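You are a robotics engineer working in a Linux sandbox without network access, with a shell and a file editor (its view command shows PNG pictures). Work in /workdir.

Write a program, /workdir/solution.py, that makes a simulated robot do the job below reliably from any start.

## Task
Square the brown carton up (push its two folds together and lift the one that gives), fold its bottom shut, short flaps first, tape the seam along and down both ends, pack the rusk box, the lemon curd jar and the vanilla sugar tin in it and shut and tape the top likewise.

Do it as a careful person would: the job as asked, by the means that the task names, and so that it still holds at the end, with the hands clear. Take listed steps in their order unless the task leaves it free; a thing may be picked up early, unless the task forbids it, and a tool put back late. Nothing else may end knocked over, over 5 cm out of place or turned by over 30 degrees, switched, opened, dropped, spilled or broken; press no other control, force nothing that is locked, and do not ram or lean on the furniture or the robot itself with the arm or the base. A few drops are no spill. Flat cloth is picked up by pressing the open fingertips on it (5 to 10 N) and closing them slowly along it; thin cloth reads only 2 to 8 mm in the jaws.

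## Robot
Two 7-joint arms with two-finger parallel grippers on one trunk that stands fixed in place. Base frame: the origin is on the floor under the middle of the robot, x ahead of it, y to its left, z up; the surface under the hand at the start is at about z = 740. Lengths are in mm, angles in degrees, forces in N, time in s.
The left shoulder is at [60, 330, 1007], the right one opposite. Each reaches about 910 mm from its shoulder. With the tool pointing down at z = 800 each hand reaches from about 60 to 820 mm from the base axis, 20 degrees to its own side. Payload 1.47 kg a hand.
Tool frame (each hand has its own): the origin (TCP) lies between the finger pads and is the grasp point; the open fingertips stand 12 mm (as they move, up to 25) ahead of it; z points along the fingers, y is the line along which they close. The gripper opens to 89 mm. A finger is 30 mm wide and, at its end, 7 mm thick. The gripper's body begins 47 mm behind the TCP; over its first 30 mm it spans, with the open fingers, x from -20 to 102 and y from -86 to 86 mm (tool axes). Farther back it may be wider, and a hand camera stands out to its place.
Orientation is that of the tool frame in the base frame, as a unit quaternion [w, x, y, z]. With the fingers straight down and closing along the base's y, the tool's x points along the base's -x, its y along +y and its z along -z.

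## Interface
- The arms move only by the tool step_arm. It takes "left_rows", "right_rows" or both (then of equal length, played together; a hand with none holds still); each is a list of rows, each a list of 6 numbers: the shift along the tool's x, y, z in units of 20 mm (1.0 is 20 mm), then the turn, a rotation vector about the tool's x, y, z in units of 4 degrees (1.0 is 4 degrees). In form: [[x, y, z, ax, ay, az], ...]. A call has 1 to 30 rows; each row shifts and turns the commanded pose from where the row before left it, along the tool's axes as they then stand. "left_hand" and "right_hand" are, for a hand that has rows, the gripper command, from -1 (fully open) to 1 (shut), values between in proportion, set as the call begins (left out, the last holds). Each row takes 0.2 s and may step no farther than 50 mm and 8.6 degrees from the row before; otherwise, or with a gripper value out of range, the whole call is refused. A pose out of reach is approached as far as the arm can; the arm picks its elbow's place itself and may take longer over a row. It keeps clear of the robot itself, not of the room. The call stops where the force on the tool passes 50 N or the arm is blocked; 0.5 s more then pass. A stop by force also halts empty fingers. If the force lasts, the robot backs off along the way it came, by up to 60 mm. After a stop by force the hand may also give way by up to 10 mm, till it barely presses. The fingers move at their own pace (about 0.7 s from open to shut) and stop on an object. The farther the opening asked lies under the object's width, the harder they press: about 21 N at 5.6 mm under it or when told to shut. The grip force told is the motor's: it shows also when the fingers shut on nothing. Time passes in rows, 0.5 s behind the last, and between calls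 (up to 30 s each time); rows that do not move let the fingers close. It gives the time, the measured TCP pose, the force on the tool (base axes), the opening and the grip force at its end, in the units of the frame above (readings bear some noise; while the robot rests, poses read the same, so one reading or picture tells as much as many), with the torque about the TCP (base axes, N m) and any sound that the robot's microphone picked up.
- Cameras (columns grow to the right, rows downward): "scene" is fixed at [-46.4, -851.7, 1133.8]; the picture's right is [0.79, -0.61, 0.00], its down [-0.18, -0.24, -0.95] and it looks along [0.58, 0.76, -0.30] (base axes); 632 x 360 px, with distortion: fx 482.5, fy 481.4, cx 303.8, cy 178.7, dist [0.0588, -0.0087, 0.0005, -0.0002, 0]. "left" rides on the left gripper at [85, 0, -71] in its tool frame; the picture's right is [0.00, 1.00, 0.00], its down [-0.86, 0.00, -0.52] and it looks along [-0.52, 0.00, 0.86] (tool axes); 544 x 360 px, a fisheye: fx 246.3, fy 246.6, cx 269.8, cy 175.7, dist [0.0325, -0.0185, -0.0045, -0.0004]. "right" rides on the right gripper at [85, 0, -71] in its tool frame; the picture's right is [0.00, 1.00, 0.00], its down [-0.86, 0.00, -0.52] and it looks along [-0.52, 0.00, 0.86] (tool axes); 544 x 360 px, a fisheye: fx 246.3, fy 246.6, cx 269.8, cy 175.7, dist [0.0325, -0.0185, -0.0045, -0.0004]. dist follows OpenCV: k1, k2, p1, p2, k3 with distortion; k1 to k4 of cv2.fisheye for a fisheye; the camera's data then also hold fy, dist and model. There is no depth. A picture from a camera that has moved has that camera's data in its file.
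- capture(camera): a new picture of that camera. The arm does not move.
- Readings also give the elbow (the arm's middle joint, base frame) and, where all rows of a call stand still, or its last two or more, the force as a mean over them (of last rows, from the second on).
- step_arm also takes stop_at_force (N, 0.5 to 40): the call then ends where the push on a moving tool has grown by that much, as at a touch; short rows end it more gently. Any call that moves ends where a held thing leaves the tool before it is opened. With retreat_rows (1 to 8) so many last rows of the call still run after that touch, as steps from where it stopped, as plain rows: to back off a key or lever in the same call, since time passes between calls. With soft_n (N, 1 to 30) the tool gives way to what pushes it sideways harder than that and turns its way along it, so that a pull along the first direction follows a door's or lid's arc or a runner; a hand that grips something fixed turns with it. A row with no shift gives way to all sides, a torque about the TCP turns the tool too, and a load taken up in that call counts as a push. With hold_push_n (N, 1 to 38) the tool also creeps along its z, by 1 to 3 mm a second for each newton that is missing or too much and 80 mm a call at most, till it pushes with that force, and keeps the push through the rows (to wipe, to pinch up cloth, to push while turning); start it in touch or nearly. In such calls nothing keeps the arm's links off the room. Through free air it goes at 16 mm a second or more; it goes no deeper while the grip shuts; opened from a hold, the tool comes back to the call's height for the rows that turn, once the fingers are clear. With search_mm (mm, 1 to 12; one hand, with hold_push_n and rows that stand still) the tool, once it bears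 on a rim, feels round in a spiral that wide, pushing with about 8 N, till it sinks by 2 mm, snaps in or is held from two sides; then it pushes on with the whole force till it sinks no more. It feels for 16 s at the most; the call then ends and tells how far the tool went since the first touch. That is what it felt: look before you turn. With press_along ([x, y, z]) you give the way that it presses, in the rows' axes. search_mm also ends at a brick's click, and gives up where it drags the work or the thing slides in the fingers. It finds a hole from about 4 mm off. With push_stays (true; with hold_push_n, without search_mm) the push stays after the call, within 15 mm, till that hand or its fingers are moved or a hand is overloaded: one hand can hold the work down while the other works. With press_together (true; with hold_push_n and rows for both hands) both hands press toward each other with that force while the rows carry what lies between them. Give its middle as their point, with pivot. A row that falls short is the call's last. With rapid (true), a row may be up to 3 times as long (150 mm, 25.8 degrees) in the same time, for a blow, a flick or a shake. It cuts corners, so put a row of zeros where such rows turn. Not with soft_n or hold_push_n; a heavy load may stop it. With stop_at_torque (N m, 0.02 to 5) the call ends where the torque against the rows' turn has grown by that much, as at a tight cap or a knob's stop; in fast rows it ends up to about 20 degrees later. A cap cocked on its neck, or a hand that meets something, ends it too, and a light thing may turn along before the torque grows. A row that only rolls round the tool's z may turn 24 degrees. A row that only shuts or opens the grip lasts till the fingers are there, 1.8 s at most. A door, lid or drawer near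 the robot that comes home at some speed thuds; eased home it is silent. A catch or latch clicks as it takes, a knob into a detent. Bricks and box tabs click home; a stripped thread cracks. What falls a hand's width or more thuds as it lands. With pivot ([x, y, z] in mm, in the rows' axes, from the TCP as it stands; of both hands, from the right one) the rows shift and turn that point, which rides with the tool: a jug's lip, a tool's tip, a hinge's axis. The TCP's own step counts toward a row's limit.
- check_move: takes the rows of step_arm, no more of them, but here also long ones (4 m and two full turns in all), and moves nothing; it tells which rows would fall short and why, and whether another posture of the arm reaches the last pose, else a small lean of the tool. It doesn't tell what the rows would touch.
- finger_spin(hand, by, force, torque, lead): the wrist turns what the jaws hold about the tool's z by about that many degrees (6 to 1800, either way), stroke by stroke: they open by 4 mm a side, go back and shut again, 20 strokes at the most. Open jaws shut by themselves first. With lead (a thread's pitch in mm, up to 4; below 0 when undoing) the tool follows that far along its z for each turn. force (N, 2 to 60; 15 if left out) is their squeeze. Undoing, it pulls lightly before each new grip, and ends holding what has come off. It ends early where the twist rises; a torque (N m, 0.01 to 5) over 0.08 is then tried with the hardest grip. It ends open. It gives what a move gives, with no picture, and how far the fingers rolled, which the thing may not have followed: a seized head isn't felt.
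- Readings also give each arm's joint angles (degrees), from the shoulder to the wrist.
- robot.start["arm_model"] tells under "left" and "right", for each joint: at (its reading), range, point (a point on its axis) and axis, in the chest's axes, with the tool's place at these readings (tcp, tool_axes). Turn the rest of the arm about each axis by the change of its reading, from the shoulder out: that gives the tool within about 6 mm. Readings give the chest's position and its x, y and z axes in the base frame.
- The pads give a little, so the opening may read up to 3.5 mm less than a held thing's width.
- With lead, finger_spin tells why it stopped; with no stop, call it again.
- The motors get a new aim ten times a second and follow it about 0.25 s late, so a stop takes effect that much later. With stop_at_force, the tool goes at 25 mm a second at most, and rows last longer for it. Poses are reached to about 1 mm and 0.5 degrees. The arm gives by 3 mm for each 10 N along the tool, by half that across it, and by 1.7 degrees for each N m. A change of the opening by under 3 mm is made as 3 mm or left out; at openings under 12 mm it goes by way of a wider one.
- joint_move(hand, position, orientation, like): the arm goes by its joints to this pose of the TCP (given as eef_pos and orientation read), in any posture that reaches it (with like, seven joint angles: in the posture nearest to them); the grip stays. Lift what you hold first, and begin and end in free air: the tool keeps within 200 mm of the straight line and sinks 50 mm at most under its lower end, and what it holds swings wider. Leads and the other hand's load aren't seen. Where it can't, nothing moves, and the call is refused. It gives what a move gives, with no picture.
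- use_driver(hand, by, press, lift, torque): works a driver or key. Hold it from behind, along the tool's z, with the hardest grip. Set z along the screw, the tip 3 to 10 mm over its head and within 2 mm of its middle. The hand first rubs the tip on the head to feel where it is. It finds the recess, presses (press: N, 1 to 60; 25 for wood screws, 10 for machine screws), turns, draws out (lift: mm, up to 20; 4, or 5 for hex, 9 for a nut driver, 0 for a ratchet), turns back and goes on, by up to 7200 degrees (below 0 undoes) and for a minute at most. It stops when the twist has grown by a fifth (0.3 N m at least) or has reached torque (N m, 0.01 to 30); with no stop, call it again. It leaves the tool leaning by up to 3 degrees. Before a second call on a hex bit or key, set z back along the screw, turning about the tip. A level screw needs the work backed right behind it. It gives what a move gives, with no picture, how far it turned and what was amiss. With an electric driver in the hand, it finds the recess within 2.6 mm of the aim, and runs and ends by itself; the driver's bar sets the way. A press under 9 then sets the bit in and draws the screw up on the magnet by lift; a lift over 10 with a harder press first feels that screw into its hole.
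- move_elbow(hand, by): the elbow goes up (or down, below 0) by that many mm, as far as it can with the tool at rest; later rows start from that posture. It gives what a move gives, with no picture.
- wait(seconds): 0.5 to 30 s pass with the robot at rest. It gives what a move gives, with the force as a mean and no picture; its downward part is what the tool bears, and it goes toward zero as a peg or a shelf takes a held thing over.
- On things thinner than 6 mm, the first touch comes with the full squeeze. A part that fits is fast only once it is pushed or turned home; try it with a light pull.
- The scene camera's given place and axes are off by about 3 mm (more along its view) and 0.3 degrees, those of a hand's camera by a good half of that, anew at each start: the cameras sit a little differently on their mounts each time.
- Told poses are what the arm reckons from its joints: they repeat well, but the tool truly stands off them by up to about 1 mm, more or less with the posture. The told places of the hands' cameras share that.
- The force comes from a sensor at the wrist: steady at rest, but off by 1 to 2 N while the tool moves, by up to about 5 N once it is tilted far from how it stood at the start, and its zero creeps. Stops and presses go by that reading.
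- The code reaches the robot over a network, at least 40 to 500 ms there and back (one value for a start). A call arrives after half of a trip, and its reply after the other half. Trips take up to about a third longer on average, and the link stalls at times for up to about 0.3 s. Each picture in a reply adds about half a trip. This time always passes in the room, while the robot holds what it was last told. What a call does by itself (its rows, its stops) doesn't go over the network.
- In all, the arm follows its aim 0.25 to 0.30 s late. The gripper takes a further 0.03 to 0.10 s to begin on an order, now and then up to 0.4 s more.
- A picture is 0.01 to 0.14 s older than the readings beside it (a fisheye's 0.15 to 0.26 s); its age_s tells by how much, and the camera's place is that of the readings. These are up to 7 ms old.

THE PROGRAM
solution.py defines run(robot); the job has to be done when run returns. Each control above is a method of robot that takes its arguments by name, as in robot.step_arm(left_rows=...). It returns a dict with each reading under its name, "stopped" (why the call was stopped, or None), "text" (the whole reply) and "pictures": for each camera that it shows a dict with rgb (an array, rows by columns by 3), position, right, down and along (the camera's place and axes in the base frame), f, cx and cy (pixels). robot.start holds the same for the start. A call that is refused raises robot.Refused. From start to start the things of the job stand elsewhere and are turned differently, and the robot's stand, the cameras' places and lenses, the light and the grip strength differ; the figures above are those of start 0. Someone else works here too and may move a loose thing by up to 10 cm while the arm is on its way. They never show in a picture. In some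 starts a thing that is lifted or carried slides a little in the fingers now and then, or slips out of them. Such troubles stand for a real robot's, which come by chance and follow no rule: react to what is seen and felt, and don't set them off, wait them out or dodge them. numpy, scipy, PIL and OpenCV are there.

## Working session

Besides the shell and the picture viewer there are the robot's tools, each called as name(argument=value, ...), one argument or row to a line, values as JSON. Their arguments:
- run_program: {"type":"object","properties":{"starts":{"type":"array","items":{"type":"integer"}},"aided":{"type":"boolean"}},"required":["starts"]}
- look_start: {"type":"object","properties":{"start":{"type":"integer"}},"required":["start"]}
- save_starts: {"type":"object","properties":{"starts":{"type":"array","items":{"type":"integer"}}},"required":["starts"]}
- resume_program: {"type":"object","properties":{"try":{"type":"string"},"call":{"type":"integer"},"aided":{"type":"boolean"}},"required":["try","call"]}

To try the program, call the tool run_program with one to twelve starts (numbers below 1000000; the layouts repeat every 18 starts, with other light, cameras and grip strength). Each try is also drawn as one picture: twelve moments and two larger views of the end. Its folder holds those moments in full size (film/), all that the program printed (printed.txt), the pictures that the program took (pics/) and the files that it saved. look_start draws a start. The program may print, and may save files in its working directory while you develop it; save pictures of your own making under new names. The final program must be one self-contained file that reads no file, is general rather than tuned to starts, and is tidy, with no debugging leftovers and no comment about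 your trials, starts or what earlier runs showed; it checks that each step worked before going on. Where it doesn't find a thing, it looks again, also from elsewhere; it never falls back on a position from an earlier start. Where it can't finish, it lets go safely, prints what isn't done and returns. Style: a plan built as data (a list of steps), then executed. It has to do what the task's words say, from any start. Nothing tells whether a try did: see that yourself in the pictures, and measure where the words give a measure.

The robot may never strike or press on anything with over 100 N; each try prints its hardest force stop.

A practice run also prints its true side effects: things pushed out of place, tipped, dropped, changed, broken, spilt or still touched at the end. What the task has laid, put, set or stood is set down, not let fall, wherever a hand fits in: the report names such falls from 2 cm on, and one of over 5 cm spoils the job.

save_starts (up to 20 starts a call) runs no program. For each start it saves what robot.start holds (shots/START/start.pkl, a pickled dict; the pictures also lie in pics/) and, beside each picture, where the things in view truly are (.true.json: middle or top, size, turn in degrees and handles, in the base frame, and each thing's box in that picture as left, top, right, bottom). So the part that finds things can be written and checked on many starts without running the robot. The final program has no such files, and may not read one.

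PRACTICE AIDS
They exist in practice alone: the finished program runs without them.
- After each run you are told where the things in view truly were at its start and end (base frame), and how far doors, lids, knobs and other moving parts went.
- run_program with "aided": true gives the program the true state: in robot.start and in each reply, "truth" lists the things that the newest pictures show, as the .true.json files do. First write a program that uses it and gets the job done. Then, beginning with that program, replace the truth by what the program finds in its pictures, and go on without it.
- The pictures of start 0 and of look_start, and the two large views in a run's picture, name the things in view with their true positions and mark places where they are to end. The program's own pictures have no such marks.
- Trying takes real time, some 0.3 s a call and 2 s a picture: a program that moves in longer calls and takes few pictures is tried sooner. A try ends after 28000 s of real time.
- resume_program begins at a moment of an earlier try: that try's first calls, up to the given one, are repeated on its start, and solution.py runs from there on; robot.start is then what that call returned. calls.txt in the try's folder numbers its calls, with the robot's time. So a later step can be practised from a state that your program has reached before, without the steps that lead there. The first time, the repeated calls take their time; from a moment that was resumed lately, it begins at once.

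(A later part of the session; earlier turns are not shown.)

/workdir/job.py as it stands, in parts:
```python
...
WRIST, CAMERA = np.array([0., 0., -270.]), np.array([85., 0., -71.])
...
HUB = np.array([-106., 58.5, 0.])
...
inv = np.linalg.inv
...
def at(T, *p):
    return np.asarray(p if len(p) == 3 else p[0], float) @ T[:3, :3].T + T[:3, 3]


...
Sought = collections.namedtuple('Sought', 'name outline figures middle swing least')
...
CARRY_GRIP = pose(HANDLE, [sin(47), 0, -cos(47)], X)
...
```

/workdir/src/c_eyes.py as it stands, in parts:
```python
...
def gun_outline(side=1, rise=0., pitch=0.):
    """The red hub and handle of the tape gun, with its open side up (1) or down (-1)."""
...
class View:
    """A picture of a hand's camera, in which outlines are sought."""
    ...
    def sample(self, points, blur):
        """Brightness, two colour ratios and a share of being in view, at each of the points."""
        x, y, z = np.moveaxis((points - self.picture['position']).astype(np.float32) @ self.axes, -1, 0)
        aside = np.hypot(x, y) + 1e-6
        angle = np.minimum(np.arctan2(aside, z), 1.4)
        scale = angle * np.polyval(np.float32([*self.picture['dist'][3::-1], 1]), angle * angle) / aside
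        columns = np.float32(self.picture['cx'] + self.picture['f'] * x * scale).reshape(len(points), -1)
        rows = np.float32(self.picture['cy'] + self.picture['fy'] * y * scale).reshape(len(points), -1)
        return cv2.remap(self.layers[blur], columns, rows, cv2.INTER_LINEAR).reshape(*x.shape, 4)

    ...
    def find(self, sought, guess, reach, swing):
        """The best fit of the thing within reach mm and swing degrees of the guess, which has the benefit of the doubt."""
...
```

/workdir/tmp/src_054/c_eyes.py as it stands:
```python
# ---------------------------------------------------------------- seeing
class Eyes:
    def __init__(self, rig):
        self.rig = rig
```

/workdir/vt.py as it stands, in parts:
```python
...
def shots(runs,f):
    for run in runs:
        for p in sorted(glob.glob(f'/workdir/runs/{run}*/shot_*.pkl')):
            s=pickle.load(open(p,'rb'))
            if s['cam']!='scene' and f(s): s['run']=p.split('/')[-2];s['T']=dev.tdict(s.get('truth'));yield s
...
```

View /workdir/tmp/v.png

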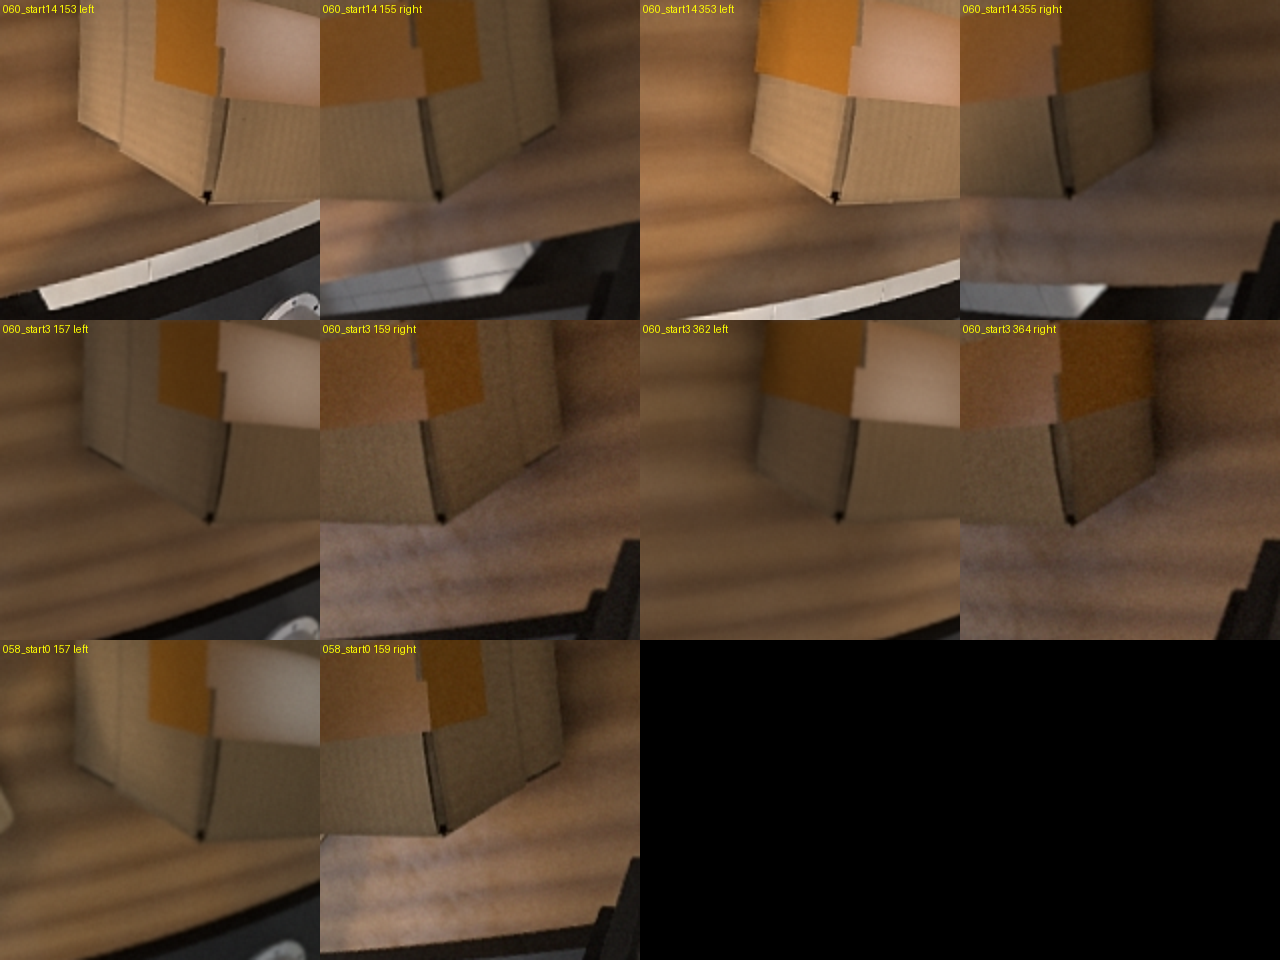

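```bash
cd /workdir && for s in 15 6 1 17; do echo "--- $s"; grep -B4 -A1 "TROUBLE" runs/060_start$s/log.txt | sed 's/  */ /g; s/\[ /[/g' | sed 's/TROUBLE \([^|]*|[^]]*\]\).*/TROUBLE \1/' | sed 's/TRUE.*\(rusk box\)/TRUE \1/'| cut -c1-220 | head -14; done
```

```text
--- 15
 #363 t854 step2 r:[648 -647 838] F[-0.1 0.1 0.4] w44 q[-31 33 -1 104 85 27 -111] 
== step 24 k24 (resume call 363) have the tape gun out of the way
== step 25 k25 (resume call 363) check the tape on the top
 #364 t855 step3 l:[380 -12 984] F[2.2 0.1 -1.5] w0 q[176 30 -129 145 58 28 -176] 
TROUBLE the left hand fell short by 71 mm and 1 degrees | [1110, 706, 273, 59, 242]
 TRUE [497.0, -218.0, 792.0] -96.0 90 btf=90 bw=88 ftf=90 ltf=90 lw=92 rtf=90 rw=92 lemon curd jar:[405.0, -274.0, 770.0]64.0,0 vanilla sugar tin:[419.0, -135.0, 767.0]159.0,0 red tape gun:[701.0, -627.0, 769.0]4.0,0
--- 6
== step 14 k14 (resume call 188) spread the long top flaps
 #191 t455 step1 l:[499 85 920] F[0.1 0.8 0.6] w45 q[8 31 1 93 42 93 96] 
 SEE#193 open 0.67 [431 -171 793] -97 err [-2.6 7.1 0.5] skew=1 long=1 uneven=4 | btf=1 ftf=1 ltf=0 lw=92 rtf=-0 0.8s
 #194 t462 step14 r:[493 -152 939] F[-0.7 -1.3 4.4] w0 q[31 12 -13 105 9 77 111] stopped in row 14 (right hand): the force on the tool passed its limit at 50 N (the readin
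TROUBLE stopped in row 14 (right hand): the force on the tool passed its limit at 50 N (the readings are from after the stop); the commanded pose is now the measured one | [1032, 1065, 342, 59, 236]
 TRUE rusk box:[429.0, 245.0, 770.0]96.0,0 lemon curd jar:[519.0, 239.0, 772.0]93.0,0 vanilla sugar tin:[608.0, 263.0, 770.0]93.0,0
--
== step 23 k24 (resume call 350) put the tape gun down
 #351 t850 step22 r:[404 -392 1043] F[0.1 0.7 -4.8] w22 q[-3 15 -16 90 10 122 -19] 
 #352 t853 step10 l:[384 -10 984] F[-0.1 0.6 0.2] w0 q[175 30 -129 145 57 27 -175] 
 #353 t859 step28 r:[646 -468 836] F[-0.5 0.9 -0.5] w0 q[-12 24 1 117 116 13 -128] stopped in row 27 (right hand): the held thing left the tool; the commanded pose is now th
TROUBLE the right hand lost what it held | [1107, 795, 273, 59, 227]
 TRUE [507.0, -180.0, 792.0] -95.0 90 btf=90 bw=88 ftf=90 lBf=90 ltf=90 lw=92 vanilla sugar tin:[426.0, -97.0, 767.0]136.0,0 red tape gun:[658.0, -492.0, 769.0]-15.0,0
--- 1
 #258 t628 step3 r:[354 152 829] F[0.1 -0.2 0.7] w76 q[27 27 30 113 4 37 110] 
 #259 t631 step7 r:[353 152 793] F[0.1 -0.3 0.5] w76 q[28 31 28 113 3 32 110] 
 #260 t632 step1 r:[353 152 793] F[0.1 -0.3 0.5] w47 q[28 31 28 113 3 32 110] 
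 #261 t633 step1 r:[353 152 793] F[0.2 -0.3 0.4] w70 q[28 31 28 113 3 32 110] 
TROUBLE the fingers missed the vanilla sugar tin | [1196, 282]
 TRUE rusk box:[436.0, -169.0, 764.0]173.0,0 lemon curd jar:[413.0, -238.0, 770.0]-15.0,0 vanilla sugar tin:[433.0, 149.0, 770.0]-111.0,0
--- 17
 #111 t309 step12 r:[646 -545 768] F[0.9 -0.9 0.4] w44 q[125 -47 -157 116 -51 -22 5] stopped in row 11 (right hand): the force on the tool changed by as much as was asked; the
 #112 t311 step1 r:[646 -545 768] F[-1. -1.1 1.6] w22 q[125 -47 -158 116 -51 -22 5] 
 #115 t315 step5 r:[645 -546 802] F[0.4 -1.7 -6.1] w22 q[119 -44 -151 118 -54 -18 7] 
 #116 t321 step30 r:[407 -394 1103] F[-0.2 0.5 0.5] w0 q[90 -25 -88 91 -6 117 16] stopped in row 23 (right hand): the held thing left the tool; the commanded pose is now th
TROUBLE the right hand lost what it held | [1084, 273, 59, 227]
 TRUE rusk box:[431.0, 275.0, 770.0]30.0,0 lemon curd jar:[464.0, 190.0, 772.0]27.0,0 vanilla sugar tin:[523.0, 119.0, 770.0]27.0,0 red tape gun:[347.0, -304.0, 767.0]-19.0,176
--
 #140 t366 step8 r:[236 -277 994] F[-0.1 -0.3 -0.6] w0 q[-15 -87 20 164 23 88 -10] 
 #141 t368 move0 r:[236 -278 994] F[-0.1 -0.3 -0.2] w0 q[16 -81 4 165 0 82 17] 
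 SEE#143 tape gun 0.39 [458 -359 770] -20 err [-18.9 35. -0.7] | 0.1s
 SEE#143 upturned tape gun 0.68 [501 -300 770] -19 err [3.3 3.4 0.1] | 0.1s
TROUBLE the tape gun lies upturned | [765, 48]
 TRUE rusk box:[431.0, 275.0, 770.0]30.0,0 lemon curd jar:[464.0, 190.0, 772.0]27.0,0 vanilla sugar tin:[523.0, 119.0, 770.0]27.0,0 red tape gun:[347.0, -304.0, 767.0]-19.0,176
--
```

```bash
cd /workdir && cat > tmp/t6.py <<'E'
import sys;sys.path.insert(0,'/workdir')
from vt import *
import os
def tool_of(pic):
    R=np.column_stack([pic[a] for a in('right','down','along')]);R0=np.column_stack([[0,1,0],[-.857,0,-.515],[-.515,0,.857]])
    T=np.eye(4);T[:3,:3]=R@np.linalg.inv(R0);T[:3,3]=pic['position']-T[:3,:3]@CAMERA;return T
S=Sought('held',lambda rise=0,pitch=0: gun_outline(1,rise,pitch),{},(-190,33,14),8,.5)
for run in sorted(os.listdir('runs')):
    if not run.startswith(('058','059','060')): continue
    o=[]
    for s in shots([run],lambda s:s['cam']=='right' and 20<s['pic']['w']<42 and 'tape' in s['tag'] and 'check' not in s['tag']):
        G=tool_of(s['pic'])@inv(CARRY_GRIP);f=View(s['pic'],22).find(S,G,24,8)
        d=at(inv(G)@f.pose,HUB)-HUB
        o.append(f"{s['n']}:{f.score:.2f} {d[0]:.0f},{d[1]:.0f}")
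    print(run[2]+run[9:],*o,sep=' | ')
E
python tmp/t6.py
```

```text
80 | 117:0.43 2,2 | 123:0.50 1,0 | 144:0.42 -0,1
816 | 134:0.46 0,2 | 140:0.46 0,1
82 | 111:0.41 1,3 | 117:0.48 2,1 | 138:0.40 1,2
84 | 119:0.41 -2,3 | 125:0.50 -2,3 | 186:0.42 -2,3 | 192:0.50 -2,3 | 215:0.40 -1,2
85 | 123:0.46 -1,5 | 129:0.49 0,3 | 153:0.47 -1,4
89 | 116:0.29 -1,1 | 122:0.45 1,-1 | 183:0.43 -2,0 | 189:0.50 -1,-0 | 211:0.41 -1,-0
910 | 114:0.48 -1,1 | 120:0.50 0,1 | 142:0.47 0,-0
911 | 115:0.40 2,6 | 121:0.50 1,5 | 143:0.40 1,4
912 | 124:0.44 0,2 | 130:0.50 2,2 | 150:0.44 1,1
913 | 121:0.46 0,5 | 127:0.50 1,3 | 150:0.46 0,2
97 | 116:0.39 2,1 | 122:0.49 2,1 | 146:0.37 2,1 | 176:0.41 3,2 | 229:0.38 3,1 | 235:0.49 3,0 | 255:0.41 3,1
98 | 120:0.43 1,0 | 126:0.50 1,1 | 146:0.42 1,-0
01 | 114:0.30 3,1 | 120:0.49 2,1 | 145:0.27 0,1 | 348:0.29 4,-0 | 354:0.31 3,-0 | 374:0.25 -1,1 | 113:0.32 -1,2 | 119:0.46 -1,1 | 141:0.33 2,1 | 315:0.34 0,2 | 321:0.38 4,1 | 341:0.35 4,1 | 120:0.47 -0,3 | 126:0.50 1,2 | 148:0.47 1,2 | 331:0.47 -1,4 | 337:0.48 1,2 | 360:0.47 -0,3 | 114:0.42 -0,3
014 | 113:0.32 -1,2 | 119:0.46 -1,1 | 141:0.33 2,1 | 315:0.34 0,2 | 321:0.38 4,1 | 341:0.35 4,1
015 | 120:0.47 -0,3 | 126:0.50 1,2 | 148:0.47 1,2 | 331:0.47 -1,4 | 337:0.48 1,2 | 360:0.47 -0,3
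017 | 114:0.42 -0,3
03 | 119:0.41 -0,4 | 125:0.49 1,4 | 146:0.44 3,2 | 322:0.41 0,5 | 328:0.49 0,4 | 351:0.43 -0,4
06 | 119:0.47 -2,2 | 125:0.49 -1,1 | 147:0.47 -2,2 | 327:0.46 -2,3 | 333:0.48 0,2
```

```bash
cd /workdir; ls; wc -l src/*.py; cat build.sh; cat src/a_base.py
```

```text
__pycache__
arms.py
build.sh
cam.py
clear.py
conf.py
core.py
dev.py
devrig.py
dry.py
ed.py
job.py
keep
kin.py
lay.py
lg.sh
montage.py
pics
runs
shots
shots.py
solution.py
src
start0
sw.py
tmp
viz.py
vt.py
  146 src/a_base.py
  202 src/b_rig.py
  285 src/c_eyes.py
  608 src/d_job.py
   62 src/e_plan.py
 1303 total
#!/bin/sh
cd /workdir && cat src/[a-z]_*.py > job.py && python -c "import job"
"""Squares up a flat carton, shuts and tapes its bottom, packs it, shuts and tapes its top.

Lengths are in mm, angles in degrees, poses are 4 x 4 matrices in the base frame.
A carton frame has x (called u) along the seam to the robot's right, y (v) away from the robot, z up.
The gun frame lies in the roller's middle, x out of the nose, y to the tape roll, z out of the open side.
"""
import collections
import functools
import itertools
import re

import cv2
import numpy as np
from scipy import ndimage, optimize
from scipy.spatial.transform import Rotation

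X, Y, Z = np.eye(3)
HANDS = ('left', 'right')
SIDE = {'left': -1, 'right': 1}
SHOULDER = {'left': np.array([60., 330., 1007.]), 'right': np.array([60., -330., 1007.])}
WRIST, CAMERA = np.array([0., 0., -270.]), np.array([85., 0., -71.])
TABLE = 740.

HALF_U, HALF_V, CARD = 110., 75., 3.3
END, FACE = HALF_U + CARD, HALF_V + CARD
SHORT_HINGE, LONG_HINGE, FLAP = 45., 50., 76.
ON_FLAPS, ON_BOTTOM = LONG_HINGE + FLAP, LONG_HINGE + CARD

ROLLER, GUN_LEVEL, HANDLE_WIDTH = 12., TABLE + 29.5, 22.
HANDLE = np.array([-196., 33., 0.])
HUB = np.array([-106., 58.5, 0.])
FIRST_LEG, LAST_LEG, TAPE_WIDTH = 60., 70., 48.

BOARD = TABLE + 10
GOODS = {'rusk box': (115., 52., 40.), 'lemon curd jar': (52., 52., 45.), 'vanilla sugar tin': (56., 56., 40.)}


class Trouble(Exception):
    """A step did not come out as it should."""


class Dropped(Trouble):
    """What a hand held has left its fingers."""


def require(condition, complaint):
    if not condition:
        raise Trouble(complaint)


# ---------------------------------------------------------------- poses

inv = np.linalg.inv


def sin(degrees):
    return np.sin(np.radians(degrees))


def cos(degrees):
    return np.cos(np.radians(degrees))


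def unit(v):
    return np.asarray(v, float) / np.linalg.norm(v)


def wrap(degrees, period=360.):
    return (degrees + period / 2) % period - period / 2


def bearing(v):
    return float(np.degrees(np.arctan2(v[1], v[0])))


def toward(degrees):
    return np.array([cos(degrees), sin(degrees), 0.])


def shift(*d):
    T = np.eye(4)
    T[:3, 3] = d if len(d) == 3 else d[0]
    return T


def turn(axis, degrees):
    T = np.eye(4)
    T[:3, :3] = Rotation.from_rotvec(unit(axis) * np.radians(degrees)).as_matrix()
    return T


def frame(x, y, z, yaw):
    return shift(x, y, z) @ turn(Z, yaw)


def yaw_of(T):
    return bearing(T[:3, 0])


def at(T, *p):
    return np.asarray(p if len(p) == 3 else p[0], float) @ T[:3, :3].T + T[:3, 3]


def pose(p, z, x):
    z = unit(z)
    x = unit(x - z * (x @ z))
    T = shift(p)
    T[:3, :3] = np.column_stack([x, np.cross(z, x), z])
    return T


def downward(p, heading, lean=0., lean_to=0.):
    """A tool that points down, its x at the given heading, its body leaning to the bearing lean_to."""
    return shift(p) @ turn(toward(lean_to + 90), lean) @ pose(np.zeros(3), -Z, toward(heading))


def gap(A, B):
    angle = np.degrees(Rotation.from_matrix(A[:3, :3].T @ B[:3, :3]).magnitude())
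    return np.linalg.norm(B[:3, 3] - A[:3, 3]), angle


def between(A, B, s):
    T = shift(A[:3, 3] + s * (B[:3, 3] - A[:3, 3]))
    step = Rotation.from_matrix(A[:3, :3].T @ B[:3, :3]).as_rotvec()
    T[:3, :3] = A[:3, :3] @ Rotation.from_rotvec(s * step).as_matrix()
    return T


def raised(T, by):
    return shift(0, 0, by) @ T


def steps(a, b, size):
    """Values from just after a to b, no farther apart than size."""
    return np.linspace(a, b, int(np.ceil(abs(b - a) / size)) + 1)[1:]


def tip_length(width):
    return float(np.interp(width, [0, 20, 45, 67, 80, 89], [24.6, 25, 23.7, 20, 16, 12.4]))


def touching(T, point, where):
    """T moved so that the given point of the tool lies at where."""
    return shift(np.asarray(where, float) - at(T, point)) @ T
```

```bash
cd /workdir; cat src/b_rig.py
```

```text
# ---------------------------------------------------------------- the robot

HAND_BALLS = np.array([[0, 0, 0, 30], [0, 45, -45, 40], [0, -45, -45, 40], [5, 0, -90, 55], [-45, 0, -100, 28],
                       [90, 0, -82, 28], [0, 0, -150, 52], [0, 0, -210, 52], [0, 0, -275, 70]], float)


def strain(hand, T):
    """How far a pose lies beyond what the arm reaches with ease; below zero within that."""
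    reach = at(T, WRIST) - SHOULDER[hand]
    twist = abs(wrap(yaw_of(T) - bearing(reach)))
    return max(np.linalg.norm(reach) - 690, 270 - np.linalg.norm(reach), 3 * (twist - 148))


def in_reach(hand, T, most=700.):
    """T, drawn in towards the shoulder at its height if the arm would have to stretch for it."""
    reach = at(T, WRIST) - SHOULDER[hand]
    spare = np.sqrt(max(most ** 2 - reach[2] ** 2, 0)) - np.linalg.norm(reach[:2])
    return shift(unit(reach * [1, 1, 0]) * min(spare, 0)) @ T


class Rig:
    """Moves the hands along poses and keeps track of what they were last told."""

    def __init__(self, robot):
        self.robot = robot
        self.reading = robot.start
        self.aim = {hand: self.tool(hand) for hand in HANDS}
        self.holds = {}

    def tool(self, hand):
        w, x, y, z = self.reading[hand + '_orientation']
        T = shift(self.reading[hand + '_eef_pos'])
        T[:3, :3] = Rotation.from_quat([x, y, z, w]).as_matrix()
        return T

    def force(self, hand):
        return np.array(self.reading[hand + '_force'])

    def torque(self, hand):
        return np.array(self.reading[hand + '_ft_torque'])

    def width(self, hand):
        return self.reading[hand + '_width']

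    def joints(self, hand):
        return np.array(self.reading[hand + '_joint angles'])

    def picture(self, camera):
        self.reading = self.robot.wait(seconds=0.5)
        return self.robot.capture(camera=camera)['pictures'][camera]

    def call(self, **arguments):
        self.reading = self.robot.step_arm(**arguments)

    @staticmethod
    def rows(start, path):
        rows = []
        for T in path:
            step, start = inv(start) @ T, T
            spin = Rotation.from_matrix(step[:3, :3]).as_rotvec(degrees=True)
            rows.append([float(n) for n in (*(step[:3, 3] / 20), *(spin / 4))])
        return rows

    def play(self, paths, grips, **options):
        """Runs the paths, a pose a row. Tells whether they ended early at a touch."""
        count, done, restarts = len(next(iter(paths.values()))), 0, 0
        while done < count:
            arguments = dict(options)
            for hand, path in paths.items():
                arguments[hand + '_rows'] = self.rows(self.aim[hand], path[done:done + 30])
                if hand in grips:
                    arguments[hand + '_hand'] = float(np.clip(1 - grips[hand] / 44.4, -1, 1))
            self.call(**arguments)
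            before = dict(self.aim)
            self.aim.update({hand: path[done:done + 30][-1] for hand, path in paths.items()})
            why = self.reading['stopped']
            for hand, width in list(self.holds.items()):
                if self.width(hand) < width - 3.5:
                    del self.holds[hand]
                    self.settle(*HANDS)
                    raise Dropped(f'the {hand} hand lost what it held')
            if why:
                self.aim = {hand: self.tool(hand) for hand in HANDS}
                if 'left the tool' in why and restarts < 8:
                    restarts += 1
                    done = self.rejoin(paths, done, why)
                    continue
                if 'stop_at_force' in options and 'left the tool' not in why:
                    return True
                raise Trouble(why)
            for hand in paths:
                way, angle = gap(self.aim[hand], self.tool(hand))
                if (way > 6 + 0.015 * gap(before[hand], self.aim[hand])[0] + 0.8 * np.linalg.norm(self.force(hand))
                        or angle > 3 + 3 * np.linalg.norm(self.torque(hand))):
                    self.aim[hand] = self.tool(hand)
                    raise Trouble(f'the {hand} hand fell short by {way:.0f} mm and {angle:.0f} degrees')
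            done += 30
        return False

    def rejoin(self, paths, done, why):
        """The row to go on from after a call ended because the fingers came free of something."""
        count = len(next(iter(paths.values())))
        told = re.search(r'row (\d+)', why)
        row = min(done + (int(told.group(1)) if told else 30), count - 1)

        def distance(k):
            return sum(way + 3 * angle for way, angle in (gap(self.aim[h], paths[h][k]) for h in paths))
        return min(range(max(done, row - 4), row + 1), key=distance)

    def paths(self, goals, speed, swing):
        """Rows that take the hands through their poses in step, by at most speed mm and swing degrees each."""
        ways = {hand: [self.aim[hand]] + (goal if isinstance(goal, list) else [goal]) for hand, goal in goals.items()}
        longest = max(len(way) for way in ways.values())
        paths = {hand: [] for hand in ways}
        for way in ways.values():
            way += [way[-1]] * (longest - len(way))
        for k in range(longest - 1):
            gaps = [gap(way[k], way[k + 1]) for way in ways.values()]
            count = max(1, int(np.ceil(max(max(d / speed, a / swing) for d, a in gaps) - 1e-6)))
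            for hand, way in ways.items():
                paths[hand] += [between(way[k], way[k + 1], (i + 1) / count) for i in range(count)]
        return paths

    def move(self, left=None, right=None, speed=35., swing=7., rest=0, grips=None, **options):
        """Moves each hand to a pose or through a list of poses, and lets it stand for rest rows."""
        paths = self.paths({hand: goal for hand, goal in zip(HANDS, (left, right)) if goal is not None}, speed, swing)
        return self.play({hand: path + path[-1:] * rest for hand, path in paths.items()}, grips or {}, **options)

    def grip(self, **widths):
        self.move(**{hand: self.aim[hand] for hand in widths}, grips=widths)

    def take(self, hand, width, opening, name):
        self.grip(**{hand: opening})
        if abs(self.width(hand) - width) > 4:
            self.release(hand, min(88, max(width, self.width(hand)) + 15))
            raise Trouble(f'the fingers missed the {name}')
        self.holds[hand] = self.width(hand)

    def release(self, hand, width):
        self.holds.pop(hand, None)
        self.call(**{hand + '_rows': [[0.] * 6], hand + '_hand': 1 - width / 44.4})
        self.settle(hand)

    def settle(self, *hands):
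        """Takes hands that touch nothing as being where they were told to be."""
        for hand in hands:
            self.aim[hand] = self.tool(hand)

    def route(self, hand, goal, height, detour):
        """Poses that lead up, across at the given height and to the goal, sparing the wrist's last joint.

        The hand does its turning that far out to its own side."""
        def split(T):
            axis = np.cross(-Z, T[:3, 2])
            tilt = axis / (np.linalg.norm(axis) + 1e-9) * np.arccos(np.clip(-T[2, 2], -1, 1))
            heading = bearing(Rotation.from_rotvec(-tilt).apply(T[:3, 0]))
            outward = bearing(at(T, 0, 0, -200) - SHOULDER[hand])
            return tilt, outward, wrap(heading - outward)

        start = self.aim[hand]
        (tilt0, out0, twist0), (tilt1, out1, twist1) = split(start), split(goal)
        read = -SIDE[hand] * self.joints(hand)[6]
        twist0 = read + wrap(twist0 - read)
        p0, p1 = (np.array([*T[:2, 3], max(T[2, 3], height)]) for T in (start, goal))
        poses = [shift(p0 - start[:3, 3]) @ start]
        for s in np.linspace(0, 1, 7)[0 if detour else 1:]:
            heading = out0 + twist0 + s * (wrap(out1 - out0) + twist1 - twist0)
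            T = downward(p0 + s * (p1 - p0) - SIDE[hand] * detour * Y, heading)
            T[:3, :3] = Rotation.from_rotvec(tilt0 + s * (tilt1 - tilt0)).as_matrix() @ T[:3, :3]
            poses.append(T)
        poses += [shift(p1 - goal[:3, 3]) @ goal] * bool(detour)
        return [in_reach(hand, T) for T in poses] + [goal]

    def room(self, paths):
        """The least distance between the two hands along the paths."""
        count = len(next(iter(paths.values())))
        left, right = (np.array([at(T, HAND_BALLS[:, :3]) for T in paths.get(hand, [self.aim[hand]] * count)])
                       for hand in HANDS)
        return (np.linalg.norm(left[:, :, None] - right[:, None], axis=-1) - HAND_BALLS[:, 3] - HAND_BALLS[:, 3:]).min()

    def tuck_elbow(self, hand):
        """Lifts an elbow that has drifted to one side."""
        along = unit(at(self.tool(hand), WRIST) - SHOULDER[hand])
        up = unit(Z - along * along[2])
        elbow = np.array(self.reading[hand + '_elbow']) - SHOULDER[hand]
        if hand not in self.holds and along[2] < 0.9 and abs(bearing([elbow @ up, elbow @ np.cross(up, along)])) > 18:
            self.reading = self.robot.move_elbow(hand=hand, by=250)

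    def travel(self, height, left=None, right=None, grips=None, speed=45.):
        """Takes the hands through free air, each round the other."""
        goals = {hand: goal for hand, goal in zip(HANDS, (left, right)) if goal is not None}
        wanted = min(15, self.room({hand: [self.aim[hand], goal] for hand, goal in goals.items()}) - 8)
        for detour in (0, 60, 120, 180):
            paths = self.paths({hand: self.route(hand, goal, height, detour) for hand, goal in goals.items()}, speed, 8.4)
            if self.room(paths) > wanted:
                self.play(paths, grips or {})
                for hand in goals:
                    self.tuck_elbow(hand)
                return self.settle(*goals)
        raise Trouble("the hands are in each other's way")
```

```bash
cd /workdir; cat src/c_eyes.py
```

```text
# ---------------------------------------------------------------- outlines

# colours as log(red / green) and log(green / blue) against white, how far they may stray, and how much glare pales them
BROWN, RED, GOLD = (0.25, 0.40, 0.36, 0), (0.78, 0.12, 0.32, 0), (0.17, 0.72, 0.30, 0.75)
BLUE, WHITE, ORANGE = (-0.45, -0.32, 0.36, 0.5), (0.05, 0.10, 0.20, 0), (0.52, 0.45, 0.24, 0)
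AMBER = (0.34, 0.58, 0.5, 0)
HUE, WOOD_HUE = np.float32([1, -0.6]), 0.06
LIDS = {'lemon curd jar': (25., GOLD), 'vanilla sugar tin': (28., BLUE)}
SAMPLES = (np.arange(3) + 0.5) / 3


def line(a, b, outward, colour, piece=36.):
    """An edge in short pieces of three points, each with the way out of the thing and the colour within."""
    count = max(1, round(np.linalg.norm(np.subtract(b, a)) / piece))
    share = (np.arange(count)[:, None] + SAMPLES)[..., None] / count
    points = a + share * np.subtract(b, a)
    return np.concatenate([points, np.broadcast_to([*outward, *colour], (count, 3, 7))], axis=-1)


def arc(middle, radius, colour, first=0., last=360., count=12):
    angles = first + (last - first) * (np.arange(count)[:, None] + SAMPLES) / count
    outward = np.stack([cos(angles), sin(angles), 0 * angles], axis=-1)
    return np.concatenate([middle + radius * outward, outward, np.broadcast_to(colour, (count, 3, 4))], axis=-1)


def rectangle(left, right, near, far, z, colour, piece=36., skew=0.):
    def corner(u, v):
        return u + v * sin(skew), v, z
    return [line(corner(left, v), corner(right, v), side * Y, colour, piece) for v, side in ((near, -1), (far, 1))] + [
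        line(corner(u, near), corner(u, far), side * X, colour, piece) for u, side in ((left, -1), (right, 1))]


def flat_outline(angle=2.):
    """The carton lying on its front wall, its side walls raised by the angle."""
    left, z = -HALF_U + 2 * HALF_V * cos(angle), 3 + 2 * HALF_V * sin(angle)
    right = left + 2 * HALF_U
    edges = [line((u, -ON_FLAPS, h), (u, ON_FLAPS, h), side * X, BROWN, 42) for u, h, side in ((-HALF_U, 5, -1), (right + 2, z - 2, 1))]
    for side in (-1, 1):
        v = side * ON_FLAPS
        edges += [line((-HALF_U, v, 5), (left, v, z), side * Y, BROWN, 48), line((left, v, z), (right, v, z), side * Y, BROWN, 44)]
        edges += [line((left - 3 * way, side * 55, z), (left - 3 * way, v, z), way * X, BROWN, 24) for way in (-1, 1)]
    return edges


def lying_outline(far):
    return rectangle(-HALF_U - 1, HALF_U + 1, -ON_FLAPS, far - 1, FACE, BROWN)


def shut_outline(skew=0.):
    return rectangle(-HALF_U, HALF_U, -FACE + 1.5, FACE - 1.5, ON_BOTTOM, BROWN, 26, skew)


def on_long_flap(side, angle, radius, u, skew):
    return (u + side * HALF_V * sin(skew), side * (HALF_V - radius * sin(angle) + CARD * max(0, cos(2 * angle))),
            LONG_HINGE + radius * cos(angle))


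def long_flap_outline(side, angle, skew=0.):
    """The tip and the two ends of an upper long flap."""
    def edge(first, last, outward):
        return line(on_long_flap(side, angle, *first, skew), on_long_flap(side, angle, *last, skew), outward, BROWN)
    return [edge((FLAP, -HALF_U), (FLAP, HALF_U), (-side if angle > 25 else side) * Y)] + [
        edge((0, end * HALF_U), (FLAP, end * HALF_U), end * X) for end in (-1, 1)]


def open_outline(skew=0., left=0., right=0., long=0., uneven=0.):
    """The upper flaps of an upright carton, folded in by the given angles."""
    def on_short(side, radius, v):
        angle = left if side < 0 else right
        return (side * (HALF_U - radius * sin(angle) + CARD * cos(angle)) + v * sin(skew), v,
                SHORT_HINGE + radius * cos(angle) + CARD * sin(angle))
    shorts_in, edges = max(left, right) > 30, []
    for side in (-1, 1):
        angle = long + side * uneven
        edges += long_flap_outline(side, angle, skew)[:3 if abs(long) > 25 or shorts_in else 1]
        if abs(long) > 25:
            hinge = [on_long_flap(side, angle, 0, u, skew) for u in (-HALF_U, HALF_U)]
            edges.append(line(*hinge, np.sign(long) * side * Y, BROWN))
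        if long > 25:
            continue
        edges.append(line(on_short(side, FLAP, -HALF_V), on_short(side, FLAP, HALF_V), (-side if shorts_in else side) * X, BROWN, 30))
        if shorts_in:
            edges.append(line(*[(side * END + v * sin(skew), v, SHORT_HINGE) for v in (-HALF_V, HALF_V)], side * X, BROWN))
            edges += [line(on_short(side, 0, v * 74), on_short(side, FLAP, v * 74), v * Y, BROWN) for v in (-1, 1)]
    return edges


def tape_outline(end, aside=0.):
    """The edges of the tape down one end wall (end is -1 or 1) or along the seam (0)."""
    ends = ((end * END, ON_BOTTOM - 12), (end * END, ON_BOTTOM - 48)) if end else ((-HALF_U, ON_BOTTOM), (HALF_U, ON_BOTTOM))
    return [line(*[(u, aside + side * TAPE_WIDTH / 2, z) for u, z in ends], side * Y, AMBER, 18) for side in (-1, 1)]


def gun_outline(side=1, rise=0., pitch=0.):
    """The red hub and handle of the tape gun, with its open side up (1) or down (-1)."""
    hub = arc(HUB * [1, side, 1] + 26 * Z, 37, RED, *((0, 360, 12) if side > 0 else (-165, -15, 6)))
    middle = side * HANDLE[1]
    pieces = np.concatenate([hub] + rectangle(-295, -165, middle - HANDLE_WIDTH / 2, middle + HANDLE_WIDTH / 2, 14, RED, 22))
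    pieces[..., :3] = at(shift(HANDLE + rise * Z) @ turn(Y, pitch) @ shift(-HANDLE), pieces[..., :3])
    return [pieces]


def good_outline(name):
    length, width, height = GOODS[name]
    if name in LIDS:
        return [arc(height * Z, *LIDS[name])]
    return (rectangle(-length / 2, length / 2, -width / 2, width / 2, height, ORANGE, 26)
            + rectangle(-46, 46, -18.5, 18.5, height, WHITE, 20))


# A thing to look for: its outline, the outline's own figures (first value and range), the point to look at,
# how far it may be turned from where it is expected, and the share of the outline that has to show.
Sought = collections.namedtuple('Sought', 'name outline figures middle swing least')
Fit = collections.namedtuple('Fit', 'name pose figures score')

SKEW, UNEVEN, RIM = {'skew': (0, 5)}, {'uneven': (0, 5)}, (0, 0, ON_FLAPS - 10)
CARTON = {sought.name: sought for sought in (
    Sought('flat', flat_outline, {}, (75, 0, 90), 40, 0.36),
    Sought('half open', flat_outline, {'angle': (38, 32)}, (75, 0, 110), 24, 0.42),
    Sought('squared', functools.partial(lying_outline, ON_FLAPS), {}, (0, 0, FACE + 40), 24, 0.42),
    Sought('on its side', functools.partial(lying_outline, ON_BOTTOM), {}, (0, -35, FACE), 24, 0.42),
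    Sought('open', open_outline, {'skew': (0, 10), 'long': (-4, 14), **UNEVEN}, RIM, 24, 0.42),
    Sought('spread', open_outline, {**SKEW, 'long': (-52, 14), **UNEVEN}, (0, 0, ON_FLAPS), 24, 0.37),
    Sought('shorts in', open_outline, {'left': (72, 24), 'right': (72, 24), **SKEW, 'long': (0, 10), **UNEVEN}, RIM, 24, 0.45),
    Sought('ajar', open_outline, {'long': (54, 16), **UNEVEN, **SKEW}, RIM, 24, 0.42),
    Sought('held shut', shut_outline, SKEW, (70, 10, ON_BOTTOM), 8, 0.33),
    Sought('shut', shut_outline, SKEW, (0, 0, ON_BOTTOM), 24, 0.42))}
GUN = {side: Sought(name, functools.partial(gun_outline, side), {}, (-190, side * HANDLE[1], 14), 180, 0.6)
       for side, name in ((1, 'tape gun'), (-1, 'upturned tape gun'))}
WARES = {name: Sought(name, functools.partial(good_outline, name), {}, (0, 0, size[2]),
                      0 if name in LIDS else 90, 0.55) for name, size in GOODS.items()}
TAPE = {end: Sought('tape', functools.partial(tape_outline, end), {'aside': (0, 18)}, (0, 0, 0), 0, 0.35) for end in (-1, 0, 1)}


# ---------------------------------------------------------------- seeing

class View:
    """A picture of a hand's camera, in which outlines are sought."""

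    def __init__(self, picture, opening):
        self.picture = picture
        self.axes = np.column_stack([picture[axis] for axis in ('right', 'down', 'along')]).astype(np.float32)
        rgb = picture['rgb'].astype(np.float32)
        white = np.log(np.median(rgb[-22:-4, 170:-170], axis=(0, 1)) + 2)
        rows, columns = np.indices(rgb.shape[:2]) - np.array([picture['cy'], picture['cx']])[:, None, None]
        beside = np.clip(1.2 * (abs(columns) - opening - 26), 0, 90)
        free = (rows < np.where(abs(columns) < opening - 10, 135, 20 + beside)) & (np.hypot(rows, columns) < 262)
        self.layers = {}
        for blur in (1, 1.5, 2.5):
            r, g, b = np.moveaxis(np.log(cv2.GaussianBlur(rgb, (0, 0), blur) + 2) - white, -1, 0)
            self.layers[blur] = np.dstack([(r + g + b) / 3, r - g, g - b, free]).astype(np.float32)

    def sample(self, points, blur):
        """Brightness, two colour ratios and a share of being in view, at each of the points."""
        x, y, z = np.moveaxis((points - self.picture['position']).astype(np.float32) @ self.axes, -1, 0)
        aside = np.hypot(x, y) + 1e-6
        angle = np.minimum(np.arctan2(aside, z), 1.4)
        scale = angle * np.polyval(np.float32([*self.picture['dist'][3::-1], 1]), angle * angle) / aside
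        columns = np.float32(self.picture['cx'] + self.picture['f'] * x * scale).reshape(len(points), -1)
        rows = np.float32(self.picture['cy'] + self.picture['fy'] * y * scale).reshape(len(points), -1)
        return cv2.remap(self.layers[blur], columns, rows, cv2.INTER_LINEAR).reshape(*x.shape, 4)

    @staticmethod
    def stray(seen, colour):
        """How far the sampled colours lie from the expected ones, in units of what is allowed."""
        glare = colour[..., 3:] * np.clip((seen[..., :1] + 0.3) / 1.1, 0, 1)
        return np.linalg.norm(seen[..., 1:3] - colour[..., :2] * (1 - glare), axis=-1) / colour[..., 2]

    def support(self, pieces, base, places, span, blur):
        """For each place (x, y, yaw in the frame base) and each piece, how well the picture shows that edge."""
        c, s = cos(places[:, 2]), sin(places[:, 2])
        turns = base[:3, :3] @ np.moveaxis([[c, -s, 0 * c], [s, c, 0 * c], [0 * c, 0 * c, 1 + 0 * c]], -1, 0)
        origins = at(base, places * [1, 1, 0])
        sides = np.stack([pieces[..., :3] + way * span * pieces[..., 3:6] for way in (-1, 1)])
        points = sides.reshape(-1, 3) @ np.swapaxes(turns, 1, 2) + origins[:, None]
        seen = self.sample(points, blur).reshape(len(places), 2, -1, 3, 4).mean(3)
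        inside, outside, colour = seen[:, 0], seen[:, 1], pieces[:, 0, 6:]
        step = outside - inside
        hue = (step[..., 1:3] @ HUE) * np.sign(WOOD_HUE - colour[:, :2] @ HUE)
        contrast = (step[..., 0] / 0.35) ** 2 + (step[..., 2] / 0.15) ** 2 + (np.maximum(hue, 0) / 0.03) ** 2
        doubt = self.stray(inside, colour) ** 4 + (np.minimum(hue, 0) / 0.035) ** 2
        return contrast / (contrast + 1) / (1 + doubt) * (np.minimum(inside[..., 3], outside[..., 3]) > 0.99)

    def find(self, sought, guess, reach, swing):
        """The best fit of the thing within reach mm and swing degrees of the guess, which has the benefit of the doubt."""
        middle = np.array([*sought.middle[:2], 0])
        base = guess @ shift(middle)

        def outline(figures):
            return np.concatenate(sought.outline(**figures)) - np.pad(middle, (0, 7))

        figures = {name: first for name, (first, _) in sought.figures.items()}
        pieces = outline(figures)
        notch = 450 / np.linalg.norm(pieces[..., :2], axis=-1).max()
        shifts, turns = (step * np.arange(-int(far / step), int(far / step) + 1) for far, step in ((reach, 6.), (swing, notch)))
        places = np.stack(np.meshgrid(shifts, shifts, turns, indexing='ij'), axis=-1)
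        scores, likely, colour = np.zeros(places.shape[:3]), np.ones(places.shape[:2], bool), pieces[-1, 0, 6:]
        if reach and tuple(colour) != BROWN:
            seen = self.sample(at(base, places[:, :, 0] * [1, 1, 0] + sought.middle[2] * Z), 2.5)
            likely = self.stray(seen, colour) < 1.3
        for row in np.flatnonzero(likely.any(1)):
            tried = places[row, likely[row]].reshape(-1, 3)
            scores[row, likely[row]] = self.support(pieces, base, tried, 5, 2.5).mean(1).reshape(-1, len(turns))
        peaks = (scores == ndimage.maximum_filter(scores, 3)) & (scores > 0)
        seeds = [np.zeros(3), *places[peaks][np.argsort(-scores[peaks])[:5]]]
        moves = np.array(list(itertools.product((0, -1, 1), repeat=3))) * [2.5, 2.5, notch / 3 * (swing > 0)] * (reach > 0)
        fits = [self.refine(outline, sought.figures, base, seed, moves) for seed in seeds]
        place, figures, score = max(fits, key=lambda fit: fit[2] + 0.04 * (np.hypot(*fit[0][:2]) < 25))
        return Fit(sought.name, base @ frame(*place[:2], 0, place[2]) @ shift(-middle), figures, score)

    def refine(self, outline, ranges, base, place, moves):
        figures = {name: first for name, (first, _) in ranges.items()}
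        for share, span, blur in ((1, 4, 2.5), (0.5, 3, 1.5), (0.25, 2, 1), (0.1, 2, 1)):
            for name, (_, spread) in ranges.items():
                options = [{**figures, name: figures[name] + share ** 1.5 * spread * step} for step in np.linspace(-1, 1, 11)]
                figures = max(options, key=lambda option: self.support(outline(option), base, place[None], span, blur).mean())
            pieces = outline(figures)
            for _ in range(4):
                place = place + share * moves[self.support(pieces, base, place + share * moves, span, blur).mean(1).argmax()]
        return place, figures, float(self.support(pieces, base, place[None], 3, 1.5).mean())


class Eyes:
    """Takes the hands' cameras to where things can be seen from above."""

    STATIONS = {'left': [(440, 130), (430, 380), (600, 100)], 'right': [(450, -330), (450, -600), (680, -420)]}

    def __init__(self, rig):
        self.rig = rig
        self.last = None

    @staticmethod
    def above(point, heading=0., height=300.):
        return touching(downward(np.zeros(3), heading, 14, heading + 180), CAMERA, point + height * Z)

    def over(self, station):
        return self.above(np.array([*station, TABLE]), 0, 430)

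    def look(self, hand, tool=None):
        if tool is not None:
            tool = in_reach(hand, tool, 690)
            if max(gap(tool, self.rig.aim[hand])) > 6:
                self.rig.travel(max(tool[2, 3], 1030), **{hand: tool})
        self.last = View(self.rig.picture(hand), self.rig.width(hand))
        return self.last

    @staticmethod
    def best(view, options, guess, reach):
        """The option that shows best, and by how much it does what it has to."""
        for most in (24, 180):
            fits = [(view.find(sought, guess, reach, min(most, sought.swing)), sought) for sought in options]
            fit, sought = max(fits, key=lambda pair: pair[0].score / pair[1].least)
            if fit.score >= sought.least or sought.swing <= most:
                break
        return fit, sought, fit.score / sought.least

    def follow(self, hand, options, guess, heading=0.):
        """Looks down on where a thing is expected, goes after it if it lies elsewhere, and looks again if in doubt."""
        sought, offsets = options[0], [(0, 0, 300), (25, 40, 340), (-25, -40, 380)]
        for _ in range(5):
            x, y, height = offsets[0]
            point = at(guess, sought.middle) + [x, y, 0]
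            fit, found, sureness = self.best(self.look(hand, self.above(point, heading, height)), options, guess, 130)
            near = np.linalg.norm((at(fit.pose, found.middle) - point)[:2]) < 40 + np.hypot(x, y)
            if near and sureness >= 1:
                return fit
            if sureness >= 0.7 and not near:
                guess, sought = fit.pose, found
            elif not (offsets := offsets[1:]):
                break
        return None

    def search(self, hands, options, level, yaw):
        """Looks over the table for a thing that lies at that level."""
        for hand in hands:
            for station in self.STATIONS[hand]:
                guess = frame(*station, level, yaw) @ shift(*-np.array(options[0].middle[:2]), 0)
                fit, _, sureness = self.best(self.look(hand, self.over(station)), options, guess, 290)
                if 0.6 <= sureness < 1:
                    fit = self.follow(hand, options, fit.pose)
                if sureness >= 0.6 and fit:
                    return fit
        return None
```

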